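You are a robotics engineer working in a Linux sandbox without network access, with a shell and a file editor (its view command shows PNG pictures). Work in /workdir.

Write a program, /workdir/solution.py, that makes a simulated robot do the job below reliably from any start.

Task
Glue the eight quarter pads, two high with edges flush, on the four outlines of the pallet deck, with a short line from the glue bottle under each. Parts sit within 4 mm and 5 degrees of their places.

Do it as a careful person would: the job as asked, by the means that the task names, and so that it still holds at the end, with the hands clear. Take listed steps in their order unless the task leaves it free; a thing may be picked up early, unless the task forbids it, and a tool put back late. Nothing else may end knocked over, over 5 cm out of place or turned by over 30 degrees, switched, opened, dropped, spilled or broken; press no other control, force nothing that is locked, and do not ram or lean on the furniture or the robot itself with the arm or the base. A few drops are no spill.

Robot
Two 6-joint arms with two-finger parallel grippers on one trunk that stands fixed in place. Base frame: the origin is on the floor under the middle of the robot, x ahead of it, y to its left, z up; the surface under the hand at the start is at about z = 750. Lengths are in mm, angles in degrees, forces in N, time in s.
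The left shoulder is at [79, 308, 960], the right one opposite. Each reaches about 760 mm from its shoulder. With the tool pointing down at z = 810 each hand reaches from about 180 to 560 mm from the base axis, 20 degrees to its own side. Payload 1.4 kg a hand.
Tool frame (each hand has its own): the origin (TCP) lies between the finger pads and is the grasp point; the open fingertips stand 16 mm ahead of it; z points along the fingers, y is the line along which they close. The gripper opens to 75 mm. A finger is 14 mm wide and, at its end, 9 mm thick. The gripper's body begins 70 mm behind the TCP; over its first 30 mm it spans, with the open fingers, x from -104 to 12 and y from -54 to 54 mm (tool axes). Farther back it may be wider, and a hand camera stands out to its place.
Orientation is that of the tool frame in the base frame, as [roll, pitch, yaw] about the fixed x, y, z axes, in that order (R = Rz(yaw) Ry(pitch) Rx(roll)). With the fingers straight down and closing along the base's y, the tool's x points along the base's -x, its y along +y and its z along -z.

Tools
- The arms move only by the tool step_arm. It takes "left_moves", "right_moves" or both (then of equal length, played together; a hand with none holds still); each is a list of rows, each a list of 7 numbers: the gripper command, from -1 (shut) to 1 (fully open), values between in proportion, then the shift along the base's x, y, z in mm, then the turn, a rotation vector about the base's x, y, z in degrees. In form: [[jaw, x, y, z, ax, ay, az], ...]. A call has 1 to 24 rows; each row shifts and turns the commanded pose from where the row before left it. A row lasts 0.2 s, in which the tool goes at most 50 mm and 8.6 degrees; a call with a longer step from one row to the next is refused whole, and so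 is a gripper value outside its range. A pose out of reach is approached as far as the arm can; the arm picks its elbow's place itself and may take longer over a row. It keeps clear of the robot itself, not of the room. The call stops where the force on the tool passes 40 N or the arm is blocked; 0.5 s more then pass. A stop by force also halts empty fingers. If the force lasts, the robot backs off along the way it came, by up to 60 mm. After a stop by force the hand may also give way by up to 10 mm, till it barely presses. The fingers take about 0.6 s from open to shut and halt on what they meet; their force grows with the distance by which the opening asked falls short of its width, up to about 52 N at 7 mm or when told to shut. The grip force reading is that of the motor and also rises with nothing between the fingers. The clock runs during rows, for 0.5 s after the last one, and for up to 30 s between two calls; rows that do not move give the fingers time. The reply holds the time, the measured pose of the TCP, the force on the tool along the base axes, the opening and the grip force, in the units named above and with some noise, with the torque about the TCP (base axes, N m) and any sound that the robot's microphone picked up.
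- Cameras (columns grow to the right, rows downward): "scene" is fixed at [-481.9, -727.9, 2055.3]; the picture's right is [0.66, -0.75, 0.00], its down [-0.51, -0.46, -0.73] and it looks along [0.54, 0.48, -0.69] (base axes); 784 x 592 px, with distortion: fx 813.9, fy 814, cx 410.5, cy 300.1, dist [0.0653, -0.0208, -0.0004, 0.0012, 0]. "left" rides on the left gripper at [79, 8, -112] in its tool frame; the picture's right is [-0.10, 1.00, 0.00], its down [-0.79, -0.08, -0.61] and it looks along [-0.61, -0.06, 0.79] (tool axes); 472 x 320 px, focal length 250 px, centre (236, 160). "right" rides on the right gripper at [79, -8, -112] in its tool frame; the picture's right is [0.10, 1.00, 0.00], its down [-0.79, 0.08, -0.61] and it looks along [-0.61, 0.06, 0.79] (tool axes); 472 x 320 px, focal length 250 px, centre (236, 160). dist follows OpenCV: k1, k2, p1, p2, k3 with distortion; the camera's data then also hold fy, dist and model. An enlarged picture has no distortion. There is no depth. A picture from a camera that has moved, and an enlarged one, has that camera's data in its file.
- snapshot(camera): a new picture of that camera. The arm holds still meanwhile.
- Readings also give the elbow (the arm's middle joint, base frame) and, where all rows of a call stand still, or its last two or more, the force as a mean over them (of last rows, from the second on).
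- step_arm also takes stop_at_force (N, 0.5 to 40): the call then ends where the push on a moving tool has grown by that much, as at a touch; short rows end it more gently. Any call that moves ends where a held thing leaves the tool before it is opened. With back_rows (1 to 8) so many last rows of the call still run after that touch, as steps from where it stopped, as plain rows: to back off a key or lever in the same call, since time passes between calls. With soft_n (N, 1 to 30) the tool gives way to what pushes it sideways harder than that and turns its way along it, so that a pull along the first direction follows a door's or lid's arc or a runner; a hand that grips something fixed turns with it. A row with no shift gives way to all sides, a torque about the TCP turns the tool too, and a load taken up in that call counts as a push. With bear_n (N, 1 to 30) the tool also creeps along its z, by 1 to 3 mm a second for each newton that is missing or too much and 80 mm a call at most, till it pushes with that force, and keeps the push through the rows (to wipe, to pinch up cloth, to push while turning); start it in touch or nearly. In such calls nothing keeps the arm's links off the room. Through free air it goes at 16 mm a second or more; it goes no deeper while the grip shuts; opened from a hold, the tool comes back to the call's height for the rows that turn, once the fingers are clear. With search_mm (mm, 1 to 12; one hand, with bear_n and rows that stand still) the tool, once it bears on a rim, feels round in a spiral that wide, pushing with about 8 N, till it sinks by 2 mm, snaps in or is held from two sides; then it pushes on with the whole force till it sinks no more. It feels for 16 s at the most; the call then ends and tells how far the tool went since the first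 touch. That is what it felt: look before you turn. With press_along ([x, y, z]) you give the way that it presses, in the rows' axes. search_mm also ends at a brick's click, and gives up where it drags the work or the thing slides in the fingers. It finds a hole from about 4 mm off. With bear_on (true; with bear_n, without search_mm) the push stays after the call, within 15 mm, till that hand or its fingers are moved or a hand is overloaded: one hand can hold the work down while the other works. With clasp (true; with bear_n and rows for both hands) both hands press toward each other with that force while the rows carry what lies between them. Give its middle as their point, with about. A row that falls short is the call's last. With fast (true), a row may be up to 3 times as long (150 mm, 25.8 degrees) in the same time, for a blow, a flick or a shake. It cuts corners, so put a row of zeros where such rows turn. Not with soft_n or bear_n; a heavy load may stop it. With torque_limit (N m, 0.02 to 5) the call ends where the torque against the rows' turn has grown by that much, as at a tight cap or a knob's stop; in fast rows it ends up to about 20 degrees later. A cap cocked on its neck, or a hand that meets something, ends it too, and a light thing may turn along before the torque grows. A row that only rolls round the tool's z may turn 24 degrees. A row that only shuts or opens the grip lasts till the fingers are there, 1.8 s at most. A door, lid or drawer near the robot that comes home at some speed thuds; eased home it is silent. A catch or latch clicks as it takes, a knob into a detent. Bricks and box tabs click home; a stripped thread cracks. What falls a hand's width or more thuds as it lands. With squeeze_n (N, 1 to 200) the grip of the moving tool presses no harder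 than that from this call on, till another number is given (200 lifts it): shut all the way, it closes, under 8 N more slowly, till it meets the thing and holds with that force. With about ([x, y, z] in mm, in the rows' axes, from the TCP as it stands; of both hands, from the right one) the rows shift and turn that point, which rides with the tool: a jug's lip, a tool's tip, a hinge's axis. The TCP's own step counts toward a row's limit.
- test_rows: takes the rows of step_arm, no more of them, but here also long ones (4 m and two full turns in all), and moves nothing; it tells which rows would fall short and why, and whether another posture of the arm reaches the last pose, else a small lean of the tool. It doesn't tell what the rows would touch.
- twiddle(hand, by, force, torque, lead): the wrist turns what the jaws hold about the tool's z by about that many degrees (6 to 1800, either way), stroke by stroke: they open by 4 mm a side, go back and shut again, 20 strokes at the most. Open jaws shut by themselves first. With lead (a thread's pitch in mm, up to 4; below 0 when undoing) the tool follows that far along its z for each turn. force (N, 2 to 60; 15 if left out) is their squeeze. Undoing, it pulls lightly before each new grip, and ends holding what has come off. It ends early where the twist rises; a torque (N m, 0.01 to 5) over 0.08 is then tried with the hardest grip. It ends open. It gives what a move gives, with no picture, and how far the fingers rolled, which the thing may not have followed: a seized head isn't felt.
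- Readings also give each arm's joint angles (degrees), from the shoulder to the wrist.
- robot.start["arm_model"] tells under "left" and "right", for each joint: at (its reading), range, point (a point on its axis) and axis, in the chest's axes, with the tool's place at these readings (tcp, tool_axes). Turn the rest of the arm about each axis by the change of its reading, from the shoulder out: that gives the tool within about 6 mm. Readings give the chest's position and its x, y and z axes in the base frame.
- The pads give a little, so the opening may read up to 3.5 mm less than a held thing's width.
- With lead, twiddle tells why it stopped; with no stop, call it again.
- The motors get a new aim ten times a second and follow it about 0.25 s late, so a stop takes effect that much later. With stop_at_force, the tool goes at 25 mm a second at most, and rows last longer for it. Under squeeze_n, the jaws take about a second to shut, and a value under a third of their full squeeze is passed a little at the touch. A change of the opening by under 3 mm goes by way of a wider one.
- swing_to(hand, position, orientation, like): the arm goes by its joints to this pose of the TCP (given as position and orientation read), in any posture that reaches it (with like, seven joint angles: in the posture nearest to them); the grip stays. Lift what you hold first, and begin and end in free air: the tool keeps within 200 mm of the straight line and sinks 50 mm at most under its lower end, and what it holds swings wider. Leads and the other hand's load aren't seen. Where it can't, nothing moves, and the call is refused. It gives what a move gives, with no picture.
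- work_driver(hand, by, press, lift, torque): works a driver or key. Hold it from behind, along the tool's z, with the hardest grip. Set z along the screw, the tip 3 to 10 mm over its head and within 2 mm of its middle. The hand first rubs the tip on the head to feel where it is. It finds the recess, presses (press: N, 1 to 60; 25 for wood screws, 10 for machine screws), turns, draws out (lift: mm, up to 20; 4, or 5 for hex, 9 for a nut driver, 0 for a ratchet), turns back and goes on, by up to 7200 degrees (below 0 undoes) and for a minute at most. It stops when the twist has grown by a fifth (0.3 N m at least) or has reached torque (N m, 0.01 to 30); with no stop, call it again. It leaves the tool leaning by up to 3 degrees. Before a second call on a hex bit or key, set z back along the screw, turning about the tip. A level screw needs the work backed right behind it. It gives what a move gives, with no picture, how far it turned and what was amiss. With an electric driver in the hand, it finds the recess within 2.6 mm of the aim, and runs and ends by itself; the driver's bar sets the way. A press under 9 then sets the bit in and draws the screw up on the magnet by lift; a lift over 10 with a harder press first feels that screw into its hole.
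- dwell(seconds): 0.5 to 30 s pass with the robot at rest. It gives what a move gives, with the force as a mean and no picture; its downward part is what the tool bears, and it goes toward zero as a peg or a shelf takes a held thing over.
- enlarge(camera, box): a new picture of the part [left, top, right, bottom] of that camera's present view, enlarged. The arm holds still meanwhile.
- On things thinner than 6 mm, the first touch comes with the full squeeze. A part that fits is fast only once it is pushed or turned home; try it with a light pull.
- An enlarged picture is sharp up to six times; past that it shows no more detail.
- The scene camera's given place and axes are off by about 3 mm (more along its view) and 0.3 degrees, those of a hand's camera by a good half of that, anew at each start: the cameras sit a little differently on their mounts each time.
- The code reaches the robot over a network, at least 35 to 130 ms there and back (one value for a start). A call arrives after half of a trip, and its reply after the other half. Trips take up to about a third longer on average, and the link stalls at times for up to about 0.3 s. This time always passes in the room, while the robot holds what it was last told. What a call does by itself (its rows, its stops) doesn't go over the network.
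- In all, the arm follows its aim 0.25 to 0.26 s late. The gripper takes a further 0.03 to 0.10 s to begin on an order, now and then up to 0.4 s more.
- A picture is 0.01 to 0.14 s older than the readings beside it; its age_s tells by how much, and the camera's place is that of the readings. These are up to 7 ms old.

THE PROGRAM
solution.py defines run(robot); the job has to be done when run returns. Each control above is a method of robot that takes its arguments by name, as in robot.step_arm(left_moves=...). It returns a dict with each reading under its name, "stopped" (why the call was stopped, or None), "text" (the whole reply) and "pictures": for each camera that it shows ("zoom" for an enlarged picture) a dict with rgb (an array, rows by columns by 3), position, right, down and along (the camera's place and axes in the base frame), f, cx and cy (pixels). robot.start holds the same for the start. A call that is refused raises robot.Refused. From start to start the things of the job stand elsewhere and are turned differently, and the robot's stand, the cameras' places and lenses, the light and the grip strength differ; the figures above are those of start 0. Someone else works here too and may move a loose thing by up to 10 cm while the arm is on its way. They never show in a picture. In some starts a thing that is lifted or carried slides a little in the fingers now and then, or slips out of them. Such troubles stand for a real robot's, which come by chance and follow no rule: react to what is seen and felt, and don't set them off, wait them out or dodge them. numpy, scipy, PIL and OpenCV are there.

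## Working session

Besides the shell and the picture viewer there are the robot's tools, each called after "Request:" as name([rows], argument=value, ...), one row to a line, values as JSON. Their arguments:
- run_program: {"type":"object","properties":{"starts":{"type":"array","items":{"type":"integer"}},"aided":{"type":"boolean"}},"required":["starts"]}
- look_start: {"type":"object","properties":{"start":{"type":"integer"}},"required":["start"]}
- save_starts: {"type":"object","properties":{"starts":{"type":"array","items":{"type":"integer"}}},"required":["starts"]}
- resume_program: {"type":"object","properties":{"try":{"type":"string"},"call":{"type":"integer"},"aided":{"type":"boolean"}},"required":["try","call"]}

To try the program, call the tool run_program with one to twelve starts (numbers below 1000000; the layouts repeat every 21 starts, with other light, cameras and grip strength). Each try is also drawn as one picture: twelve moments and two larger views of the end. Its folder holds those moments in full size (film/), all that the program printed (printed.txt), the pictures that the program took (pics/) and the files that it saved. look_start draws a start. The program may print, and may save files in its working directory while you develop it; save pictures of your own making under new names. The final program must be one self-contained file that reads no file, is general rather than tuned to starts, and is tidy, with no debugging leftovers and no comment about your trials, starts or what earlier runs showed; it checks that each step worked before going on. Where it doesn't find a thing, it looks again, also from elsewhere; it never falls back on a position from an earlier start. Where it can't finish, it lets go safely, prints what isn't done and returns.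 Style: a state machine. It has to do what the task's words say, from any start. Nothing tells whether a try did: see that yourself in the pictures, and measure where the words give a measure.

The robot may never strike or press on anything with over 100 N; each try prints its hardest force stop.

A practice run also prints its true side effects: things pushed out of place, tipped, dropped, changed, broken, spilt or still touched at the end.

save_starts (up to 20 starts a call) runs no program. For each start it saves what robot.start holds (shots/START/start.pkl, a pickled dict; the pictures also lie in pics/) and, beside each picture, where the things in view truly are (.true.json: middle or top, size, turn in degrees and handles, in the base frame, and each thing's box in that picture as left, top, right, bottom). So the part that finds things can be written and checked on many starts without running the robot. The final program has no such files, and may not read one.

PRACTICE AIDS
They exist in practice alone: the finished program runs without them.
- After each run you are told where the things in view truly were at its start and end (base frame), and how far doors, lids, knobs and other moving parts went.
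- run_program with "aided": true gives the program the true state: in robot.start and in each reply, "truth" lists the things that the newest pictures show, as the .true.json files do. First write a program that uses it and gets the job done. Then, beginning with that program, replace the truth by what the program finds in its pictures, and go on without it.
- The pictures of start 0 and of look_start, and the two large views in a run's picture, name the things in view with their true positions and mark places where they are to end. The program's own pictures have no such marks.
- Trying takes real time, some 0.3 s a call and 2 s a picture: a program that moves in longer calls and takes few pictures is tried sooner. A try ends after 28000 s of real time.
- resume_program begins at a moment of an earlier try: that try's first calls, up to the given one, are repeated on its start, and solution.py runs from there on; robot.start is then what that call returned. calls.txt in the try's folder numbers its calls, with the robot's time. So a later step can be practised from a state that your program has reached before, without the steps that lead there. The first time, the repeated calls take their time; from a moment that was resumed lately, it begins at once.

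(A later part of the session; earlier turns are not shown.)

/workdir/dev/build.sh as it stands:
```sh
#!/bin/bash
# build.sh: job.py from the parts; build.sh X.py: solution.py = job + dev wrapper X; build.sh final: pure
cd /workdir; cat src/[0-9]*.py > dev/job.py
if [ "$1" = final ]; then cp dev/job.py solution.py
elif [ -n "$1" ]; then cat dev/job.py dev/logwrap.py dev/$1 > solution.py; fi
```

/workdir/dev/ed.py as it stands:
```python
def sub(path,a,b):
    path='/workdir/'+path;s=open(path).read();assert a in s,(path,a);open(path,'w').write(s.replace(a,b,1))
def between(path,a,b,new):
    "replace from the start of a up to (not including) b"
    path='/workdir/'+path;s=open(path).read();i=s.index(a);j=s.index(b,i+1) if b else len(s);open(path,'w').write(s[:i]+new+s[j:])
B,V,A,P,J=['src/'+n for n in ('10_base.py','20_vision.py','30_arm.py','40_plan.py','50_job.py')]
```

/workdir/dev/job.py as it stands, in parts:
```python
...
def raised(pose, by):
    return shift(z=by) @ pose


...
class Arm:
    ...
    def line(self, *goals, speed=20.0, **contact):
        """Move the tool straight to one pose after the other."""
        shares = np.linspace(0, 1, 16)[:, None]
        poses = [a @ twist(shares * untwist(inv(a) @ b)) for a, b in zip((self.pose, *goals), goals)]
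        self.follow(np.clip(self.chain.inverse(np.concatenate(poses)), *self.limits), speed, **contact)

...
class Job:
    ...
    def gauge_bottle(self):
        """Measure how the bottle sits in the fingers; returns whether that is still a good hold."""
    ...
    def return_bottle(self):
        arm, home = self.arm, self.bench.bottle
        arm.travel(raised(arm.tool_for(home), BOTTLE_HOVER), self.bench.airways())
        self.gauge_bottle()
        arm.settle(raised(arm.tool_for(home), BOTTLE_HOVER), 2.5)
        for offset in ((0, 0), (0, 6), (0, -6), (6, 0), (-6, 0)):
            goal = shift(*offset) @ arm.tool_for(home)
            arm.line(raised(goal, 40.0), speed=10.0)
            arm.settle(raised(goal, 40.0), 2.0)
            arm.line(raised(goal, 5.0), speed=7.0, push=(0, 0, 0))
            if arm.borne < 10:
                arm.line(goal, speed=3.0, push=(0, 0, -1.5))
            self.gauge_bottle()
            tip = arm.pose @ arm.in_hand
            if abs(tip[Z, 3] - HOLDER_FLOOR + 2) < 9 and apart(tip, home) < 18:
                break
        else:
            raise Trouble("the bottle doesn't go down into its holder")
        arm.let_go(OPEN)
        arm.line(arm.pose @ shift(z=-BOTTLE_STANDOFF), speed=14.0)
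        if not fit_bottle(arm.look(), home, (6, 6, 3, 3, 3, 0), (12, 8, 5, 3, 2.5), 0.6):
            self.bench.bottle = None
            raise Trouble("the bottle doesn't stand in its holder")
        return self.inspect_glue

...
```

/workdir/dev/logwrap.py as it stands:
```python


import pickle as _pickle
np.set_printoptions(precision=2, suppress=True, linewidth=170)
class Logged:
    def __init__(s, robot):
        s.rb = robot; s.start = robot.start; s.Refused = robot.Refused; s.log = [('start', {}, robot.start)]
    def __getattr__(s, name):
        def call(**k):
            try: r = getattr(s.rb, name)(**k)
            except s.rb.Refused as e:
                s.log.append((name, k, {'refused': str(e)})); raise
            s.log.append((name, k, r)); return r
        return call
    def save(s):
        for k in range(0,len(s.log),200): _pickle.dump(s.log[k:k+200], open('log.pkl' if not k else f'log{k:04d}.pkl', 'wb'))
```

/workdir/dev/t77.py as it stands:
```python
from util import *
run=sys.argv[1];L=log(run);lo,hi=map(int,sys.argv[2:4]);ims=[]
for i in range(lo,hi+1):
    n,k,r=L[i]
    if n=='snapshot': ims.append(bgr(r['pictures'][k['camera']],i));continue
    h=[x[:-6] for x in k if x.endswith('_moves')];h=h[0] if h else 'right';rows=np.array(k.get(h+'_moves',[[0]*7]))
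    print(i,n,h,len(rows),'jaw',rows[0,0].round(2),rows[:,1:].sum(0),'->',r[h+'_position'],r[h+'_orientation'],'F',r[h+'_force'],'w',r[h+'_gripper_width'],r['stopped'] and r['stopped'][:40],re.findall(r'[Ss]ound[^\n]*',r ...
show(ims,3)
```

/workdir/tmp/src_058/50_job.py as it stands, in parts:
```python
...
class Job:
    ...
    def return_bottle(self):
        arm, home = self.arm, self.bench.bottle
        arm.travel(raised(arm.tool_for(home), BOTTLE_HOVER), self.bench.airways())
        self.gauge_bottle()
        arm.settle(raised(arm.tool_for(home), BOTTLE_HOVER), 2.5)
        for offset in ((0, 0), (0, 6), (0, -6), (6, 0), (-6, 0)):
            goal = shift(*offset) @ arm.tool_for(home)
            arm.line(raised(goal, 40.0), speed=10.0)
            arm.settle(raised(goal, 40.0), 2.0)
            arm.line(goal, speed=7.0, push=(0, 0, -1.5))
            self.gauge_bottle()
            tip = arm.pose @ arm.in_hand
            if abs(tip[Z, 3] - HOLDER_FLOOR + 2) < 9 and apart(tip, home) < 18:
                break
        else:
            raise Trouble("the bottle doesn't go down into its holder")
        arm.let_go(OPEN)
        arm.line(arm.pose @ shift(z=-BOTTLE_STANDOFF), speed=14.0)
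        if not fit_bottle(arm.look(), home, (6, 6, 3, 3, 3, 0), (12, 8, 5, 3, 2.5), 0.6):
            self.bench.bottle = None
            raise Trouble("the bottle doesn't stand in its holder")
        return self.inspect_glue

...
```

```bash
cd /workdir/dev; python t77.py 059_start160 417 486 | cut -c1-200; grep -n "holder" -B12 -A12 ../runs/059_start171/trace.txt | cut -c1-160
```

```text
417 step_arm right 7 jaw -1.0 [29.7  18.1  78.9   5.8  -8.72 -0.45] -> [486.7, 10.4, 915.1] [174.7, 51.7, -145.7] F [-0.7, 0.2, -3.4] w 40.4 None []
418 step_arm right 9 jaw -1.0 [108.7   25.3   10.8    1.47   0.46 -10.06] -> [596.9, 36.5, 944.0] [173.7, 53.8, -156.1] F [-6.2, -4.1, -2.8] w 40.4 None []
420 step_arm right 3 jaw -1.0 [-5.2   8.4  -4.8  -0.15  0.98  1.19] -> [594.5, 39.8, 938.5] [173.5, 52.8, -156.0] F [-6.3, -3.6, -2.3] w 40.4 None []
421 step_arm right 7 jaw -1.0 [  5.2   -8.8  -40.9   -0.97  -0.54  -0.68] -> [597.7, 36.7, 904.7] [174.3, 53.0, -155.5] F [-1.5, 0.6, 0.6] w 40.4 None []
422 step_arm right 3 jaw -1.0 [-6.    9.2  -1.5   1.04  0.71  0.66] -> [595.6, 40.9, 902.6] [173.2, 53.0, -156.3] F [0.6, 0.3, 0.2] w 40.4 None []
423 step_arm right 9 jaw -1.0 [  0.6   -2.6  -35.3   -1.09  -0.55   0.04] -> [595.9, 40.3, 882.8] [173.8, 53.4, -155.6] F [-1.0, -1.1, 8.0] w 40.4 None []
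424 step_arm right 10 jaw -1.0 [ -6.7   -3.2  -18.9   -0.73   2.42  -0.49] -> [594.7, 40.7, 881.6] [173.7, 53.7, -156.0] F [-2.3, -2.0, 10.5] w 40.4 None []
426 step_arm right 6 jaw -1.0 [ 7.6  10.3  58.9   1.11 -1.98 -0.03] -> [594.9, 45.2, 900.6] [173.8, 52.8, -155.7] F [-6.1, -3.2, -1.7] w 40.4 None []
427 step_arm right 8 jaw -1.0 [ -1.1    0.1  -39.1   -0.13   0.14  -0.07] -> [599.8, 48.9, 894.7] [173.3, 54.8, -156.4] F [-0.7, -1.1, 8.2] w 40.3 None []
428 step_arm right 14 jaw -1.0 [ -7.    -2.9  -19.1   -1.6    1.89   1.01] -> [600.5, 50.1, 893.4] [173.8, 55.5, -155.9] F [-3.5, -3.2, 8.9] w 40.3 None []
430 step_arm right 7 jaw -1.0 [ 12.5  -14.2   72.     4.23  -6.94  -0.75] -> [598.3, 31.8, 896.0] [173.4, 55.9, -156.5] F [9.6, 6.4, -1.3] w 40.3 None []
431 step_arm right 5 jaw -1.0 [-5.    6.6   3.2   0.24 -0.34  0.83] -> [595.8, 34.3, 899.1] [173.3, 56.4, -156.1] F [6.4, 4.3, -2.4] w 40.3 None []
432 step_arm right 3 jaw -1.0 [-2.9  -1.2   0.1   0.23  1.09 -0.48] -> [593.3, 34.8, 900.9] [172.8, 56.4, -156.5] F [5.6, 3.4, -2.0] w 40.3 None []
433 step_arm right 3 jaw -1.0 [10.2  -7.   10.2  -0.32 -1.65 -0.88] -> [596.2, 31.4, 904.1] [173.4, 56.5, -156.3] F [-0.5, -1.2, -3.4] w 40.3 None []
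434 step_arm right 9 jaw -1.0 [ -5.8    6.7  -56.6   -0.06   1.66   0.23] -> [597.9, 35.9, 885.7] [172.6, 57.6, -156.9] F [-0.6, -0.5, 5.6] w 40.3 None []
435 step_arm right 11 jaw -1.0 [ -6.    -4.2  -19.7   -1.95   1.79   0.48] -> [597.3, 36.3, 884.6] [173.1, 58.0, -156.4] F [-2.5, -2.5, 6.8] w 40.3 None []
437 step_arm right 6 jaw -1.0 [12.   11.7  59.8   2.38 -1.56  0.13] -> [601.8, 40.9, 910.3] [172.0, 57.4, -157.2] F [-5.3, -3.1, -1.3] w 40.3 None []
438 step_arm right 3 jaw -1.0 [ 1.1  -2.7  -5.3  -1.37 -0.1  -0.11] -> [602.7, 39.7, 906.5] [173.0, 56.9, -156.6] F [-3.3, -1.5, -0.3] w 40.3 None []
439 step_arm right 3 jaw -1.0 [-2.9   0.7  -7.3   0.17  0.45  0.65] -> [602.3, 40.2, 903.8] [173.3, 56.9, -156.1] F [1.8, 1.4, -0.6] w 40.3 None []
440 step_arm right 9 jaw -1.0 [ -1.2    0.7  -35.7    0.68   0.66  -0.44] -> [605.8, 43.5, 895.2] [172.3, 58.8, -156.8] F [-2.0, -0.7, 7.1] w 40.3 None []
441 step_arm right 14 jaw -1.0 [ -5.5   -5.2  -19.8   -1.62   1.99  -0.48] -> [607.2, 43.6, 894.3] [172.1, 59.4, -157.2] F [-3.1, -1.3, 9.9] w 40.3 None []
443 step_arm right 8 jaw -1.0 [-4.5   3.8  72.6   4.72 -7.61 -0.1 ] -> [589.3, 38.2, 898.4] [171.5, 60.3, -157.7] F [5.7, 2.4, -1.4] w 40.3 None []
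444 step_arm right 3 jaw -1.0 [-0.6   0.7   3.9   0.27 -0.55 -0.06] -> [588.1, 39.0, 900.8] [171.1, 61.1, -158.2] F [4.9, 2.9, -3.0] w 40.3 None []
445 step_arm right 3 jaw -1.0 [ 2.5   0.8   7.3  -0.63 -0.66  0.4 ] -> [587.8, 38.2, 901.1] [172.4, 60.9, -156.9] F [0.3, -0.1, -4.5] w 40.3 None []
446 step_arm right 3 jaw -1.0 [ 1.7   4.1   6.3   1.81 -0.5   0.18] -> [589.3, 41.9, 906.2] [170.9, 61.8, -158.2] F [0.0, -0.9, -2.1] w 40.3 None []
447 step_arm right 9 jaw -1.0 [  1.   -12.1  -61.2   -2.51   1.88  -0.9 ] -> [593.9, 39.5, 886.7] [170.9, 63.3, -158.5] F [-2.6, -1.1, 1.4] w 40.3 None []
448 step_arm right 11 jaw -1.0 [-10.6    3.3  -20.3   -0.78   2.65   0.32] -> [592.3, 42.4, 885.5] [170.5, 63.4, -158.7] F [-2.4, -1.3, 6.6] w 40.3 None []
450 dwell right 1 jaw 0 [0 0 0 0 0 0] -> [592.3, 42.3, 885.1] [170.6, 63.4, -158.6] F [-2.6, -1.9, 5.5] w 40.3 None []
451 step_arm right 7 jaw -1.0 [14.9   2.   81.8   3.65 -5.37 -0.2 ] -> [594.7, 39.4, 909.8] [170.5, 63.3, -159.2] F [-1.0, -0.6, -3.7] w 40.3 None []
452 step_arm right 6 jaw -1.0 [ 0.4  -4.2   8.7  -2.36  2.14  0.51] -> [599.9, 38.0, 951.7] [171.1, 63.5, -158.3] F [0.7, 0.4, 0.9] w 40.3 None []
454 step_arm right 5 jaw -1.0 [-5.9   7.2  -8.5   0.69  0.85  0.38] -> [595.2, 40.7, 938.7] [170.4, 62.5, -158.5] F [0.6, -0.2, 0.7] w 40.3 None []
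455 step_arm right 7 jaw -1.0 [  1.3   -1.6  -34.6   -0.25  -0.21  -0.7 ] -> [595.2, 40.5, 904.5] [170.4, 62.3, -158.7] F [-0.3, 0.5, 0.8] w 40.3 None []
456 step_arm right 9 jaw -1.0 [  0.3   -0.5  -35.3   -0.64  -0.61   0.33] -> [596.8, 41.9, 885.9] [170.5, 63.6, -158.7] F [-2.6, -2.2, 6.2] w 40.3 None []
457 step_arm right 11 jaw -1.0 [ -3.4   -8.7  -20.6   -1.21   2.44  -0.13] -> [598.6, 39.3, 884.9] [170.2, 64.2, -159.0] F [-5.0, -2.4, 8.8] w 40.3 None []
459 step_arm right 6 jaw -1.0 [ 5.5  16.3  77.5   3.57 -4.99 -0.2 ] -> [593.1, 45.1, 895.5] [170.7, 63.5, -158.6] F [-0.2, 0.0, -4.7] w 40.3 None []
460 step_arm right 5 jaw -1.0 [ 4.8  -5.3   7.   -0.14 -0.82  0.3 ] -> [596.2, 43.3, 901.8] [170.7, 63.9, -158.5] F [-0.3, 0.2, -3.8] w 40.3 None []
461 step_arm right 3 jaw -1.0 [-5.    5.1  -2.1   0.69  0.06 -0.23] -> [594.5, 46.3, 903.5] [170.4, 64.1, -158.7] F [1.9, 1.0, -3.4] w 40.3 None []
462 step_arm right 3 jaw -1.0 [ 3.8  -5.4   1.3   0.32 -0.09 -0.13] -> [597.9, 44.0, 905.4] [169.8, 64.7, -159.5] F [1.6, 2.0, -4.0] w 40.3 None []
463 step_arm right 9 jaw -1.0 [ -4.6    4.6  -52.    -1.84   0.91   0.52] -> [598.5, 47.2, 896.9] [170.2, 66.6, -159.0] F [-4.4, -3.1, 6.1] w 40.3 None []
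464 step_arm right 14 jaw -1.0 [ -7.3   -1.6  -21.1   -0.63   2.86   0.23] -> [598.6, 48.5, 895.9] [169.5, 67.2, -159.5] F [-5.7, -4.9, 8.0] w 40.3 None []
466 step_arm right 6 jaw -1.0 [  9.1  -17.2   69.     1.96  -4.97  -0.42] -> [596.5, 31.0, 909.4] [170.2, 66.8, -159.0] F [3.5, 3.8, -2.7] w 40.3 None []
467 step_arm right 3 jaw -1.0 [ -1.6    9.2  -11.4    0.4    1.18   0.36] -> [594.5, 34.8, 909.0] [169.1, 66.6, -159.7] F [-4.7, -2.9, -1.3] w 40.3 None []
468 step_arm right 3 jaw -1.0 [ 7.7  -8.2   0.3  -0.55 -1.23 -1.07] -> [597.4, 31.8, 908.9] [170.0, 66.8, -159.2] F [-3.6, -2.1, -0.8] w 40.3 None []
469 step_arm right 3 jaw -1.0 [ -4.7   -1.9  -11.4    0.05   1.65  -0.34] -> [597.9, 30.4, 906.1] [169.1, 66.7, -160.5] F [-0.3, -0.6, 0.0] w 40.3 None []
470 step_arm right 9 jaw -1.0 [ -6.3    8.4  -36.6   -0.75  -0.07   1.8 ] -> [596.0, 37.8, 885.1] [169.0, 67.6, -159.4] F [-4.6, -2.2, 6.3] w 40.3 None []
471 step_arm right 11 jaw -1.0 [ -1.8  -10.9  -21.1   -1.01   2.65  -1.54] -> [596.6, 35.5, 883.5] [168.3, 67.7, -160.6] F [-7.6, -3.8, 8.3] w 40.3 None []
473 step_arm right 8 jaw -1.0 [15.8  10.3  77.5   1.43 -4.12  0.27] -> [601.0, 35.9, 897.4] [170.7, 65.3, -158.7] F [-1.7, -0.7, -3.7] w 40.3 None []
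474 step_arm right 3 jaw -1.0 [-1.7   8.7   9.4   0.9  -1.45  0.73] -> [600.8, 39.6, 900.9] [170.7, 65.9, -158.4] F [-0.8, -0.7, -2.7] w 40.3 None []
475 step_arm right 3 jaw -1.0 [-0.7  -7.   -5.3   0.51  1.22 -0.41] -> [603.0, 38.0, 904.6] [169.3, 66.4, -159.9] F [4.0, 2.5, -3.1] w 40.3 None []
476 step_arm right 8 jaw -1.0 [ -4.5    4.2  -51.6   -1.87   0.81   0.42] -> [603.0, 42.1, 896.8] [169.7, 68.3, -159.2] F [-3.2, -2.9, 6.5] w 40.3 None []
477 step_arm right 14 jaw -1.0 [ -2.3   -9.4  -21.4   -0.81   2.79  -0.99] -> [605.5, 39.6, 896.0] [169.2, 69.3, -160.2] F [-5.0, -1.7, 7.9] w 40.3 None []
479 step_arm right 6 jaw -1.0 [-10.8    8.8   69.7    3.22  -4.95   0.64] -> [588.1, 39.1, 906.0] [168.9, 68.5, -160.1] F [5.4, 3.3, -2.1] w 40.3 None []
480 step_arm right 9 jaw -1.0 [  1.1    1.2  -48.3   -0.12   0.38  -0.02] -> [592.3, 41.9, 887.1] [167.7, 70.5, -161.4] F [-2.2, -2.3, 3.4] w 40.3 None []
481 step_arm right 11 jaw -1.0 [ -2.8   -8.4  -21.5   -1.36   2.5   -0.1 ] -> [590.8, 36.6, 867.9] [168.6, 69.3, -161.0] F [1.1, 0.4, 0.1] w 40.3 None []
483 step_arm right 2 jaw 1.0 [0. 0. 0. 0. 0. 0.] -> [589.7, 36.4, 866.2] [168.5, 68.8, -160.8] F [-1.7, -1.0, 1.0] w 74.8 None []
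484 step_arm right 8 jaw 1.0 [-48.9  -25.4   38.2    0.43  -1.21   0.02] -> [541.0, 8.4, 888.3] [168.7, 68.3, -160.5] F [3.6, 2.3, -1.8] w 74.8 None []
486 step_arm right 11 jaw 1.0 [-135.2   -35.8    18.2   -24.01   27.95   15.02] -> [403.4, -27.8, 903.8] [177.5, 31.9, -138.3] F [0.7, -0.8, -1.5] w 74.8 None []
8- 169.3 #64 == draw_lines left
9- 172.7 #66   hand [ 2.99  0.4  -0.88  0.04  2.13  0.06] 40.6 (44, 56)
10- 188.8 #73   hand [ 2.98  0.28 -0.86  0.32  2.18 -0.28] 40.6 (42, 56)
11- 203.6 #79   hand [ 3.06  0.11 -0.95 -0.14  2.17  0.29] 40.6 (41, 56)
12- 221.8 #88   hand [ 2.74  0.24 -0.68 -0.17  1.75  0.43] 40.6 (39, 56)
13- 237.5 #95 == return_bottle left
14- 241.1 #97   hand [ 2.96  0.16 -0.88  0.11  2.01  0.09] 40.6 (48, 56)
15- 252.0 #104   hand [ 3.03  0.28 -1.41  0.06  4.81  0.14] 40.6 (47, 56)
16- 261.6 #110   hand [ 2.95  0.1  -1.43 -0.11  4.92  0.3 ] 40.6 (47, 56)
17- 272.6 #117   hand [ 3.6   0.24 -2.05 -0.01  8.57  0.16] 40.6 (47, 55)
18- 283.3 #123   hand [ 4.65  0.29 -3.12 -0.09 13.46  0.27] 40.6 (48, 56)
19- 290.4 #127   hand [ 3.95  0.44 -2.62  0.04 12.78  0.03] 40.6 (36, 56)
20: 290.4 #127 !! trouble the bottle doesn't go down into its holder
21- 290.4 #127 == recover left
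22- 293.7 #129 == return_bottle left
23- 295.5 #130   wide 10.6 [-1.9  1.2 -9.6  0.5  1.2  0.2] [-0.   1.   0.2  0.3 -0.1  0.1] [ 0.  -0.4  0.   0.2  0.2  0. ]
24- 295.5 #131   hand [ 4.96  0.3  -3.36 -0.11 14.11  0.3 ] 40.6 (44, 56)
25- 305.5 #137   hand [ 5.25  0.41 -3.99 -0.09 17.34  0.36] 40.6 (44, 56)
26- 315.1 #143   hand [ 4.64  0.29 -3.63 -0.04 17.41  0.28] 40.6 (43, 54)
27- 323.0 #147   hand [ 6.15  0.39 -5.38 -0.21 22.53  0.53] 40.6 (39, 54)
28- 330.6 #151   hand [ 6.61  0.3  -6.13 -0.03 27.29  0.32] 40.6 (44, 54)
29- 337.8 #155   hand [ 5.38  0.26 -5.67 -0.07 28.4   0.38] 40.6 (26, 29)
30- 341.4 #158 == inspect_glue left
31- 345.0 #160   sight [-0.6 -0.1  0.7  0.2 -0.2 -0.1] 240 240 err 
32- 345.0 #160   glue 59 504
```

View /workdir/tmp/m.png

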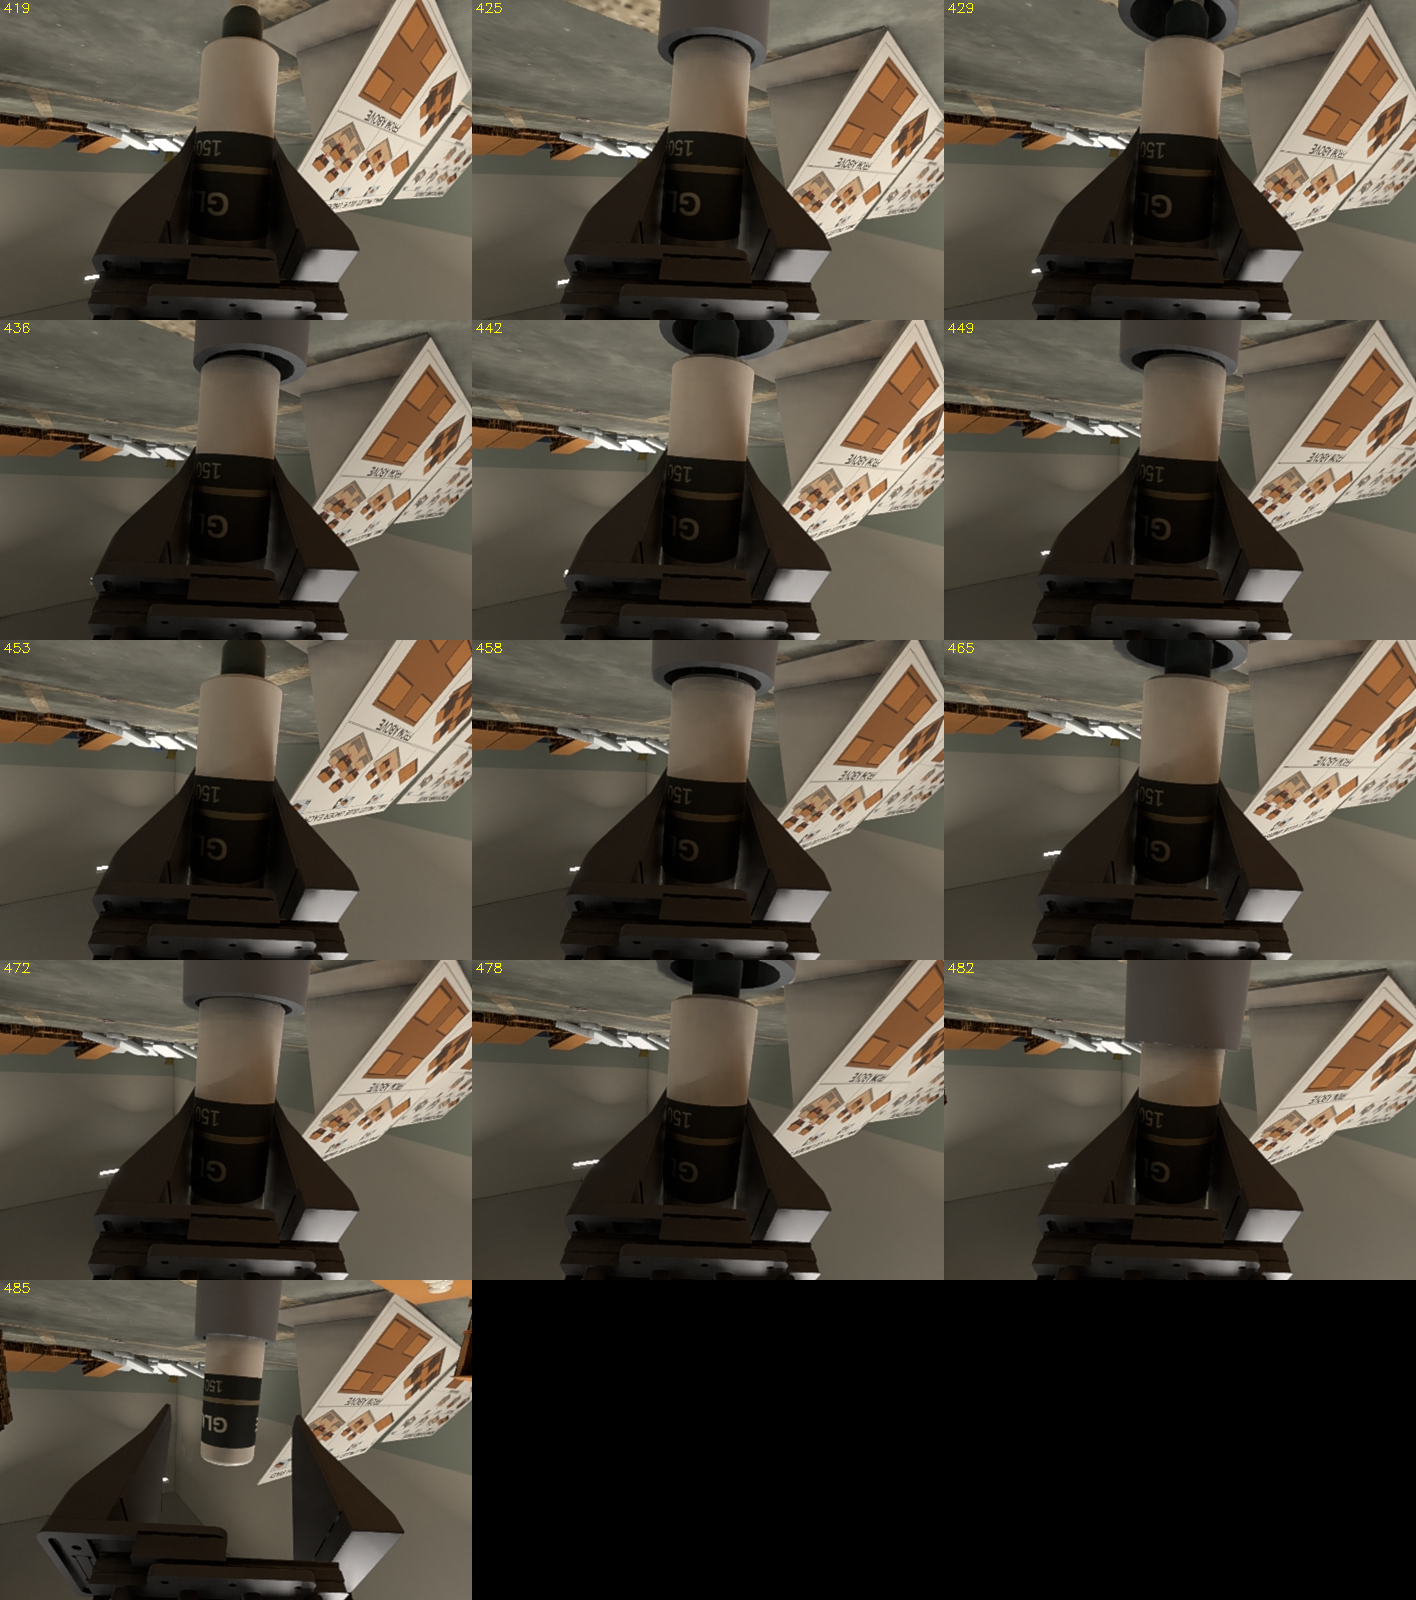

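```bash
cd /workdir/runs; python - <<'EOF'
import glob,re,collections
for run in ['053','055','056','058','059']:
    c=collections.Counter();bad=[]
    for d in sorted(glob.glob(run+'_start*')):
        try: L=open(d+'/trace.txt').read().split('\n')
        except: continue
        for i,l in enumerate(L):
            if '== return_bottle' in l:
                n=0
                for m in L[i+1:]:
                    if '==' in m: break
                    n+='  hand' in m
                c[n-1]+=1
                if n>2: bad.append((d[-3:],l.split()[1],l.split()[-1][0],n-1))
    print(run,dict(c),bad)
EOF
grep -n "def fit_bottle" -A42 ../src/20_vision.py; grep -n "HOLDER\|BOTTLE_" ../src/10_base.py ../src/20_vision.py
```

```text
053 {1: 44, 4: 1} [('018', '#129', 'r', 4)]
055 {1: 35} []
056 {1: 36} []
058 {1: 40, 0: 1} []
059 {1: 25, 5: 9, 2: 2, 3: 2} [('160', '#417', 'r', 5), ('160', '#451', 'r', 5), ('161', '#292', 'l', 5), ('165', '#91', 'r', 5), ('165', '#233', 'r', 5), ('166', '#87', 'l', 2), ('168', '#302', 'l', 5), ('171', '#95', 'l', 5), ('171', '#129', 'l', 5), ('171', '#288', 'l', 2), ('171', '#472', 'r', 3), ('171', '#548', 'l', 5), ('171', '#718', 'r', 3)]
420:def fit_bottle(view, guess, spread=(15, 15, 1.5, 0.3, 0.3, 0), reaches=(8, 5, 3, 2.5), share=0.7):
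421-    fit = track(view, guess, lambda pose: bottle_edges(view, pose), spread, reaches)
422-    return fit if fit.found >= max(20, share * fit.shown) else None
423-
424-
425-def fit_held_bottle(view, guess):
426-    """The bottle between the fingers, where it should be or else slid and turned some way."""
427-    pivot, bare = shift(z=BOTTLE_GRIP), bool(guess[Z, 3] > HOLDER_FLOOR + 15)
428-    hinge = inv(guess)[:3, :3] @ view.tool[:3, Y]
429-    fits = []
430-    for pitch in (0, -10, 10) if bare else (0,):
431-        poses = guess @ pivot @ twist([0, 0, 0, *pitch * hinge]) @ inv(pivot) @ shift(z=np.arange(-56.0, 12))
432-        body = np.min([shade(view, poses, [LABEL[0] - below]) for below in (2, 6, 10)], 0)
433-        start = poses[np.argmax(body / (shade(view, poses, [LABEL[0] + 2, LABEL[0] + 5]) + 15))]
434-        fits.append(track(view, start @ pivot, lambda pose: bottle_edges(view, pose, BOTTLE_GRIP, bare),
435-                          (4, 2, 4, 1.5, 5, 0) if bare else (2, 2, 4, 1, 1, 0), (12, 8, 5, 3, 2.5)))
436-        if fits[0].found >= max(30, 0.85 * fits[0].shown):
437-            break
438-    fit = max(fits, key=lambda fit: fit.found - 0.5 * fit.shown)
439-    return fit._replace(pose=fit.pose @ inv(pivot)) if fit.found >= max(13, 0.5 * fit.shown) else None
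440-
441-
442-def find_bottle(view, frame):
443-    """The bottle, upright in its holder, anywhere on the bench; None if the picture doesn't show it."""
444-    x, y = combinations(*[np.arange(*span, 4.0) for span in BENCH])
445-    tips = apply(frame, np.c_[x, y, 0 * x + HOLDER_FLOOR - TABLE])
446-    caps = (tips + [0, 0, BOTTLE_LENGTH]).reshape(len(np.unique(x)), -1, 3)
447-    colour = view.sample(view.rgb, view.pixels(caps)).reshape(-1, 3)
448-    tips = tips[view.shows(caps).ravel() & (colour.min(1) > 0.7 * colour.max(1)) & (colour.min(1) > 110)]
449-    if not len(tips):
450-        return None
451-    poses = shift(*tips.T)
452-    band = np.maximum(shade(view, poses, [LABEL[0] + 5, LABEL[0] + 9]), shade(view, poses, [LABEL[1] - 5, LABEL[1] - 9]))
453-    score = np.minimum(shade(view, poses, [LABEL[0] - 6]), shade(view, poses, [LABEL[1] + 6])) / (band + 15)
454-    for _ in range(3):
455-        best = poses[score.argmax()]
456-        fit = fit_bottle(view, best) if score.max() > 1.3 else None
457-        if fit and fit.shown > 45:
458-            return fit
459-        score[apart(poses, best) < 25] = 0
460-    return None
461-
462-
../src/10_base.py:28:BOTTLE_RADIUS = 21.0                        # the bottle's frame lies at its tip, which points down
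../src/10_base.py:29:BOTTLE_LENGTH = 142.0
../src/10_base.py:30:BOTTLE_NECK = 34.0                          # where its white body begins, measured from the tip
../src/10_base.py:32:BOTTLE_GRIP = 88.0                          # where the fingers take it, near its weight's middle
../src/10_base.py:33:HOLDER_FLOOR, HOLDER_RIM = 768.0, 821.0
../src/20_vision.py:399:    edge_on = np.degrees(np.arccos(BOTTLE_RADIUS / max(norm(eye[:2]), BOTTLE_RADIUS)))
../src/20_vision.py:400:    ends = combinations(np.linspace(-0.75, 0.75, 13) * edge_on, LABEL + (BOTTLE_NECK,) * bare)
../src/20_vision.py:404:        frames = flat(0.0, 0.0, z - pivot, heading(eye) + angle) @ shift(BOTTLE_RADIUS)
../src/20_vision.py:416:    points = apply(facing, np.c_[BOTTLE_RADIUS * np.cos(angle), BOTTLE_RADIUS * np.sin(angle), z])
../src/20_vision.py:427:    pivot, bare = shift(z=BOTTLE_GRIP), bool(guess[Z, 3] > HOLDER_FLOOR + 15)
../src/20_vision.py:434:        fits.append(track(view, start @ pivot, lambda pose: bottle_edges(view, pose, BOTTLE_GRIP, bare),
../src/20_vision.py:445:    tips = apply(frame, np.c_[x, y, 0 * x + HOLDER_FLOOR - TABLE])
../src/20_vision.py:446:    caps = (tips + [0, 0, BOTTLE_LENGTH]).reshape(len(np.unique(x)), -1, 3)
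```

```bash
cd /workdir/dev; cat > e.py <<'EOF'
from ed import *
sub(J, """            arm.line(raised(goal, 5.0), speed=7.0, push=(0, 0, 0))
            if arm.borne < 10:
                arm.line(goal, speed=3.0, push=(0, 0, -1.5))
            self.gauge_bottle()
""", """            arm.line(goal, speed=7.0, push=(0, 0, -1.5))
            self.gauge_bottle()
""")
EOF
PYTHONPATH=. python e.py; ./build.sh x_run.py; diff -r ../src ../tmp/src_058; cd ../runs; for r in 056 058 059; do echo $r set_down $(cat ${r}_start*/trace.txt | grep -c "== set_down") pull $(cat ${r}_start*/trace.txt | grep -c "== pull") picks $(cat ${r}_start*/trace.txt | grep -c "== pick") slid $(cat ${r}_start*/trace.txt | grep -c "SLID"); done; cat 059_start*/trace.txt | grep "!!\|CAME\|RESYNC\|settle miss" | head -20; grep "laid" 059_start160/trace.txt; grep "laid" 059_start170/trace.txt;  grep -A3 "== set_down" 059_start164/trace.txt | grep "==" | cut -c1-120
```

```text
diff -r ../src/50_job.py ../tmp/src_058/50_job.py
315c315,316
<         arm.lift_off(1.0)      # a slanting finger sinks as it opens
---
>         if arm.borne > 4:
>             arm.lift_off(0.5)
317c318
<         arm.let_go(min(OPEN, arm.opening + 14))
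---
>         arm.let_go(OPEN)
056 set_down 30 pull 19 picks 132 slid 13
058 set_down 25 pull 18 picks 128 slid 12
059 set_down 27 pull 20 picks 129 slid 7
 797.6 #449 !! trouble the bottle doesn't go down into its holder
 290.4 #127 !! trouble the bottle doesn't go down into its holder
 716.6 #384   settle miss [-4.9 -1.5 -6.5]
 274.5 #133 laid 0 [ 0.39  0.67 15.    0.    0.   -0.26]
 335.0 #178 laid 1 [ 0.32 -0.15 15.    0.    0.    0.  ]
 378.1 #204 laid 2 [-0.29  0.29 15.    0.    0.    0.2 ]
 421.8 #231 laid 3 [ 0.11  0.18 15.    0.    0.    0.01]
 587.0 #324 laid 0 [-0.06  0.49 45.    0.    0.    0.19]
 641.6 #359 laid 2 [ 0.32  0.63 45.    0.    0.    0.12]
 687.2 #386 laid 3 [-0.22 -0.2  45.    0.    0.   -0.3 ]
 902.1 #514 laid 1 [ 0.04 -0.76 45.    0.    0.   -0.17]
 284.7 #133 laid 0 [-0.06  0.66 15.    0.    0.   -0.09]
 331.2 #162 laid 1 [-0.   -0.06 15.    0.    0.    0.08]
 381.3 #193 laid 2 [-0.56  0.33 15.    0.    0.   -0.16]
 435.7 #227 laid 3 [-0.06  0.85 15.    0.    0.   -0.26]
 617.6 #328 laid 0 [-0.4   1.74 45.    0.    0.   -0.27]
 677.0 #370 laid 1 [ 1.46  0.85 45.    0.    0.   -0.01]
 725.9 #401 laid 2 [ 0.01  1.72 45.    0.    0.    0.02]
 779.0 #432 laid 3 [-0.65 -0.02 45.    0.    0.   -0.06]
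 629.1 #361 == set_down left
 645.9 #370 == return_bottle right
 909.4 #530 == set_down right
 920.8 #538 == take_bottle left
 940.4 #548 == draw_lines left
```

View /workdir/runs/059_start160/film.png

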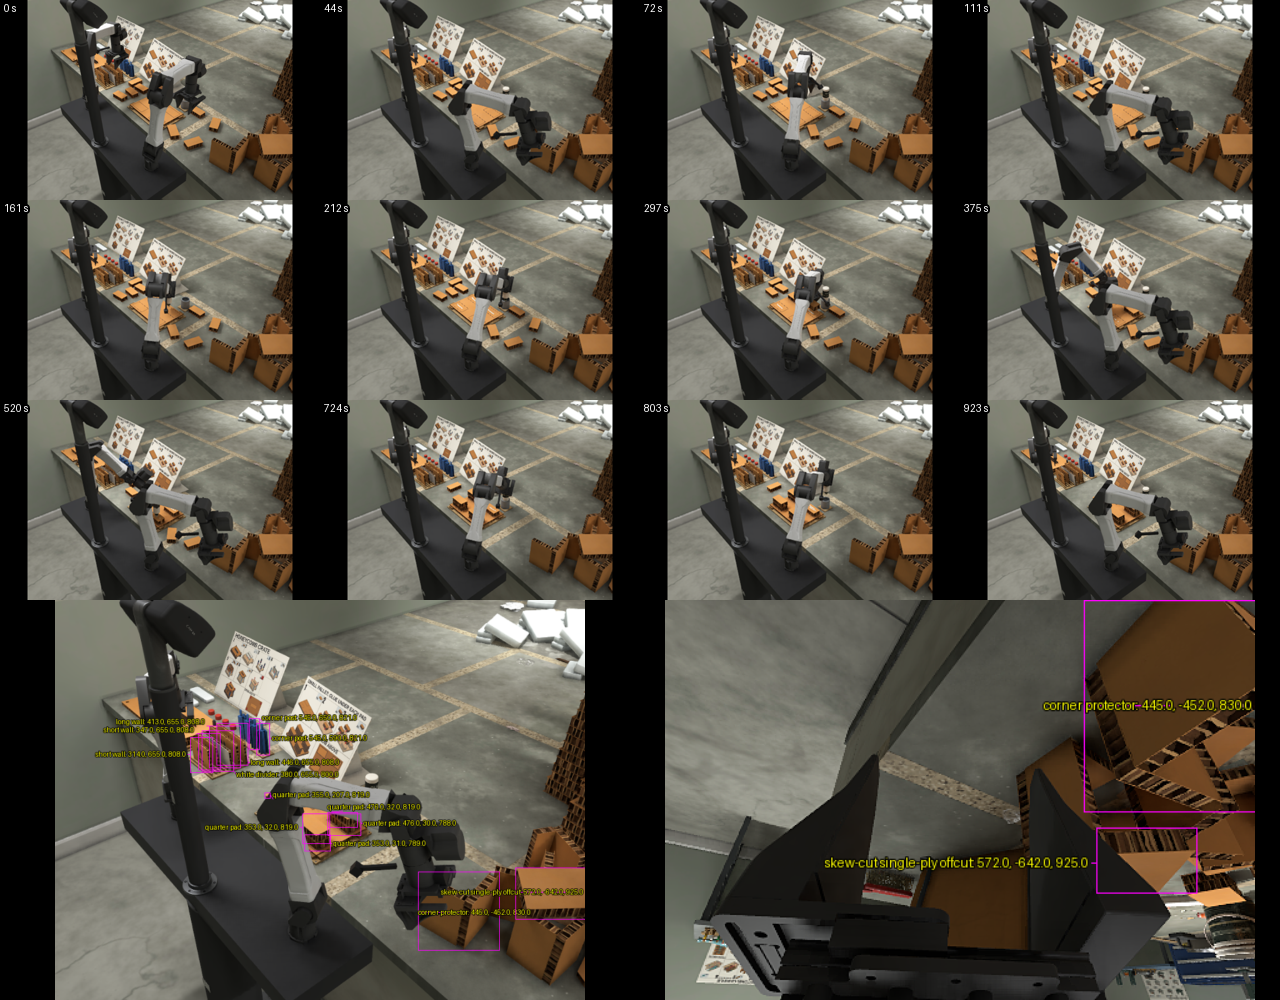

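```bash
cd /workdir; cat src/10_base.py; awk 'length>120' dev/job.py | wc -l; awk 'length>130' dev/job.py | wc -l; awk '{ if (length>m) m=length } END {print m}' dev/job.py
```

```text
"""Glue eight quarter pads, two high and flush, on the four outlines of the pallet deck.

The job is a state machine (class Job, at the end). Lengths are in mm and angles in degrees.
Poses are 4 x 4 matrices in the base frame; most helpers also take stacks of them.
"""
import re
from collections import namedtuple
from dataclasses import dataclass
from functools import partial
from itertools import product

import cv2
import numpy as np
from numpy.linalg import inv, norm
from scipy.optimize import least_squares, linear_sum_assignment
from scipy.spatial.transform import Rotation

# ------------------------------------------------------------------------------------ the things

TABLE = 750.0
PAD = np.array([50.0, 26.5, 15.0])          # half sizes; a pad's frame lies in its middle
LINER = 1.2                                 # the thickness of its top and bottom sheets
DECK = np.array([150.0, 100.0, 7.5])        # half sizes; the deck's frame lies on its top
DECK_TOP = 773.0
PROPPED = 4.4                               # the deck's slope with its far part on the jig's stops
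OUTLINES = [(x, y) for y in (61.5, -61.5) for x in (-88.0, 88.0)]
OUTLINE = (51.5, 28.0)                      # half sizes, to the middle of the printed line
BOTTLE_RADIUS = 21.0                        # the bottle's frame lies at its tip, which points down
BOTTLE_LENGTH = 142.0
BOTTLE_NECK = 34.0                          # where its white body begins, measured from the tip
LABEL = (78.0, 128.0)                       # the black band round that body
BOTTLE_GRIP = 88.0                          # where the fingers take it, near its weight's middle
HOLDER_FLOOR, HOLDER_RIM = 768.0, 821.0
BENCH = ((-425.0, 470.0), (-150.0, 380.0))  # the free work top round the deck, in the deck's frame


class Trouble(Exception):
    """A step didn't work as it should."""


# -------------------------------------------------------------------------------------- geometry

X, Y, Z = 0, 1, 2


def shift(x=0.0, y=0.0, z=0.0):
    offset = np.stack(np.broadcast_arrays(x, y, z), -1)
    pose = np.tile(np.eye(4), offset.shape[:-1] + (1, 1))
    pose[..., :3, 3] = offset
    return pose


def turn(axis, degrees):
    angle = np.radians(degrees)
    pose = np.tile(np.eye(4), np.shape(angle) + (1, 1))
    i, j = (axis + 1) % 3, (axis + 2) % 3
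    pose[..., i, i] = pose[..., j, j] = np.cos(angle)
    pose[..., j, i], pose[..., i, j] = np.sin(angle), -np.sin(angle)
    return pose


def twist(step):
    """The pose for a shift and a rotation vector (six numbers)."""
    step = np.asarray(step, float)
    pose = shift(*step[..., :3].T)
    pose[..., :3, :3] = Rotation.from_rotvec(step[..., 3:], degrees=True).as_matrix()
    return pose


def untwist(pose):
    rotation = Rotation.from_matrix(pose[..., :3, :3]).as_rotvec(degrees=True)
    return np.concatenate([pose[..., :3, 3], rotation], -1)


def step_between(a, b):
    """The shift and the turn, along the base axes, that lead from one pose to another."""
    step = untwist(b @ inv(a))
    step[..., :3] = b[..., :3, 3] - a[..., :3, 3]
    return step


def apply(pose, points):
    return np.asarray(points) @ np.swapaxes(pose[..., :3, :3], -1, -2) + pose[..., None, :3, 3]


def flat(x, y, z, yaw=0.0):
    return shift(x, y, z) @ turn(Z, yaw)


def heading(vector):
    return np.degrees(np.arctan2(vector[..., 1], vector[..., 0]))


def levelled(pose, z):
    return flat(pose[0, 3], pose[1, 3], z, heading(pose[:3, 0]))


def apart(a, b):
    """The distance between two poses as seen from above."""
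    return norm(a[..., :2, 3] - b[..., :2, 3], axis=-1)


def likeness(poses, others):
    """For each pose: 1 for each of the others that it equals, and less for one that it is near to."""
    return sum(np.exp(-norm((poses - other)[..., :3, :] * [90, 90, 90, 1], axis=(-2, -1)) / 35) for other in others)


def raised(pose, by):
    return shift(z=by) @ pose


def combinations(*values):
    return np.array(list(product(*values)), float).T


def pointing(tilt):
    """Fingers down and leaning towards +x by tilt, with the camera on the -x side."""
    return turn(Y, 180.0 - np.asarray(tilt))


# An upright solid in its own frame: a box of half sizes `half`, its sides rounded out by `radius`.
Solid = namedtuple("Solid", "pose half radius", defaults=(0.0,))


def block(frame, xs, ys, zs):
    low, high = np.array([xs, ys, zs], float).T
    return Solid(frame @ shift(*(low + high) / 2), (high - low) / 2)


def column(place, radius, bottom, top):
    middle = shift(place[0, 3], place[1, 3], (bottom + top) / 2)
    return Solid(middle, np.array([0.0, 0.0, (top - bottom) / 2]), radius)


def distance(points, solids):
    """The signed distance from each point to the nearest of the solids."""
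    def outside(a, b):
        return np.hypot(np.maximum(a, 0), np.maximum(b, 0)) + np.minimum(np.maximum(a, b), 0)

    nearest = np.full(points.shape[:-1], np.inf)
    for pose, half, radius in solids:
        d = np.abs((points - pose[:3, 3]) @ pose[:3, :3]) - half
        nearest = np.minimum(nearest, outside(outside(d[..., 0], d[..., 1]) - radius, d[..., 2]))
    return nearest


def rim(half, spacing, gap=0.0):
    """Points along the sides of a rectangle at z = 0, and their outward normals."""
    points, normals = [], []
    for axis, sign in product((X, Y), (-1, 1)):
        length = half[1 - axis] - gap
        for along in np.linspace(-length, length, int(2 * length / spacing) + 1):
            normals.append(sign * np.eye(3)[axis])
            points.append(normals[-1] * half[axis] + np.eye(3)[1 - axis] * along)
    return np.array(points), np.array(normals)


# ------------------------------------------------------------------------------------ kinematics

UPPER_ARM, FOREARM, FOREARM_BEND = 264.0, np.hypot(245, 60), np.degrees(np.arctan2(60, 245))
WRIST_TO_TCP = shift(44.0, 0.0, 166.3)
LONGEST_SPAN = 513.5        # from shoulder to forearm's end; the elbow is never quite straight
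JOINT_RANGE = np.array([[-148, -88, FOREARM_BEND + 12, -86, 3, -117], [173, 118, 173, 86, 177, 117]])
JOINT_STIFFNESS = np.array([80, 80, 80, 10, 10, 10.0])      # N m per radian
JOINT_FRICTION = np.array([0.24, 0.72, 0.52, 0.46, 0.28, 0.38])   # as a lag in degrees
FINGERTIP = 16.0
SHELF = block(np.eye(4), (-78, 161), (-431, 431), (802, 864))    # the robot's own shoulder plate


def finger(sign, opening):
    """The corners of one finger's cross-sections, in the tool frame."""
    sections = ((FINGERTIP, -7, 7, 9), (0, -17, 7, 9), (-22, -39, 9, 13),
                (-42, -65, 10, 19), (-49, -93, 11, 21), (-70, -93, 12, 27))
    return np.array([(x, sign * (opening / 2 + y), z)
                     for z, back, front, thick in sections for x in (back, front) for y in (0, thick)])


class Chain:
    """The kinematics of one arm (side 1: left, -1: right), whose stand may be a little off."""

    def __init__(self, side, stand_error=np.zeros(6)):
        self.side = side
        self.stand = shift(60.0, 300.0 * side, 960.0) @ twist(stand_error)

    def links(self, q):
        """The frames of shoulder, elbow, forearm's end, wrist and tool."""
        q = np.moveaxis(np.asarray(q), -1, 0)
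        shoulder = self.stand @ turn(Z, -self.side * q[0]) @ shift(20.0)
        elbow = shoulder @ turn(Y, q[1]) @ shift(z=UPPER_ARM)
        forearm = elbow @ turn(Y, q[2] - 90) @ shift(245.0, 0.0, 60.0)
        wrist = forearm @ turn(Y, q[3] - 90) @ shift(z=-74.0)
        hand = wrist @ turn(X, self.side * (q[4] - 90)) @ turn(Z, self.side * q[5]) @ turn(Y, 180.0)
        return shoulder, elbow, forearm, wrist, hand @ WRIST_TO_TCP

    def forward(self, q):
        return self.links(q)[-1]

    def inverse(self, pose):
        """The joint angles for a tool pose; out of reach, the arm is stretched towards it."""
        def corner(a, b, opposite):
            return np.degrees(np.arccos(np.clip((a * a + b * b - opposite ** 2) / (2 * a * b), -1, 1)))

        hand = inv(self.stand) @ pose @ inv(WRIST_TO_TCP)
        wrist = hand[..., :3, 3]
        swing = heading(wrist)
        r = turn(Z, -swing) @ hand @ turn(Y, 180.0)
        pitch = np.arctan2(r[..., 0, 2], r[..., 2, 2])
        lean = -np.degrees(np.arcsin(np.clip(r[..., 1, 2], -1, 1)))
        spin = np.degrees(np.arctan2(r[..., 1, 0], r[..., 1, 1]))
        out = norm(wrist[..., :2], axis=-1) - 20 + 74 * np.sin(pitch)
        up = wrist[..., 2] + 74 * np.cos(pitch)
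        span = np.minimum(np.hypot(out, up), LONGEST_SPAN)
        shoulder = np.degrees(np.arctan2(out, up)) - corner(UPPER_ARM, span, FOREARM)
        elbow = 180 - corner(UPPER_ARM, FOREARM, span) + FOREARM_BEND
        nod = np.degrees(pitch) - shoulder - elbow + 180
        return np.stack([-self.side * swing, shoulder, elbow, nod, 90 + self.side * lean, self.side * spin], -1)

    def weight_moments(self, q):
        """How hard the arm's own weight bears on each joint, in rough units."""
        frames = self.links(q)
        r = [(frame[..., :3, 3] * frames[0][..., :3, 0]).sum(-1) / 100 for frame in frames]
        masses = [((r[0] + r[1]) / 2, 1.4), ((r[1] + r[2]) / 2, 1.0), (r[3], 0.8), ((r[3] + r[4]) / 2, 0.7)]
        moments = [sum((at - r[j]) * mass for at, mass in masses[j:]) for j in range(3)]
        sideways = 0.6 * self.side * (frames[4][..., :3, 2] * frames[0][..., :3, 1]).sum(-1)
        return np.stack([0 * sideways, *moments, sideways, 0 * sideways], -1)

    def give(self, q, force, point):
        """How far the joints give way when the hand exerts a force at a point of the tool frame."""
        places = apply(self.forward(q[:, None] + np.vstack([np.zeros(6), 0.01 * np.eye(6)])), [point])[:, :, 0]
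        levers = (places[:, 1:] - places[:, :1]) / np.radians(0.01) / 1000
        return np.degrees(levers @ np.asarray(force, float) / JOINT_STIFFNESS)

    def guard_gap(self, q, opening):
        """How far the fingers are from where the robot, which goes by its motors, shuns its own shelf."""
        sections = np.reshape([finger(sign, opening) for sign in (-1, 1)], (2, -1, 4, 3))
        points = np.linspace(sections[:, :-1], sections[:, 1:], 3).reshape(-1, 3)
        points[points[:, X] > 0, X] *= 0.6
        return distance(apply(self.forward(q), points), [SHELF]).min(-1) - 7.5

    def clearance(self, q, opening, solids, load=None):
        """The gap between the solids and balls that cover the arm, its hand and what that holds."""
        shoulder, elbow, forearm, wrist, tool = self.links(q)
        hand = [(*point, 1.5) for sign in (-1, 1) for point in finger(sign, opening)]
        hand += [(x, y, -87, 21) for x in (-88, -60, -32, -4) for y in (-45, -15, 15, 45)]
        hand += [(-44, 0, -128, 42), (-44, 0, -166, 42), (40, 0, -115, 16), (84, 0, -119, 29)]
        hand = np.array(hand, float) if load is None else np.vstack([hand, load])
        centres = np.concatenate([apply(tool, hand[:, :3]), apply(wrist, [(55, 0, 0)]), apply(elbow, [(0, 0, 0)]),
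                                  apply(forearm, [(0, 0, 0), (-70, 0, 0), (-140, 0, 0)])], -2)
        upper_arm = np.linspace(raised(shoulder, -90.0)[..., :3, 3], elbow[..., :3, 3], 8, axis=-2)
        camera = apply(tool, [(84, 0, -119)])
        camera_gap = np.minimum(norm(upper_arm - camera, axis=-1).min(-1) - 104, camera[..., 0, Z] - 26 - TABLE)
        return np.minimum((distance(centres, solids) - np.r_[hand[:, 3], 44, 50, 45, 40, 40]).min(-1), camera_gap)

25
2
137
```

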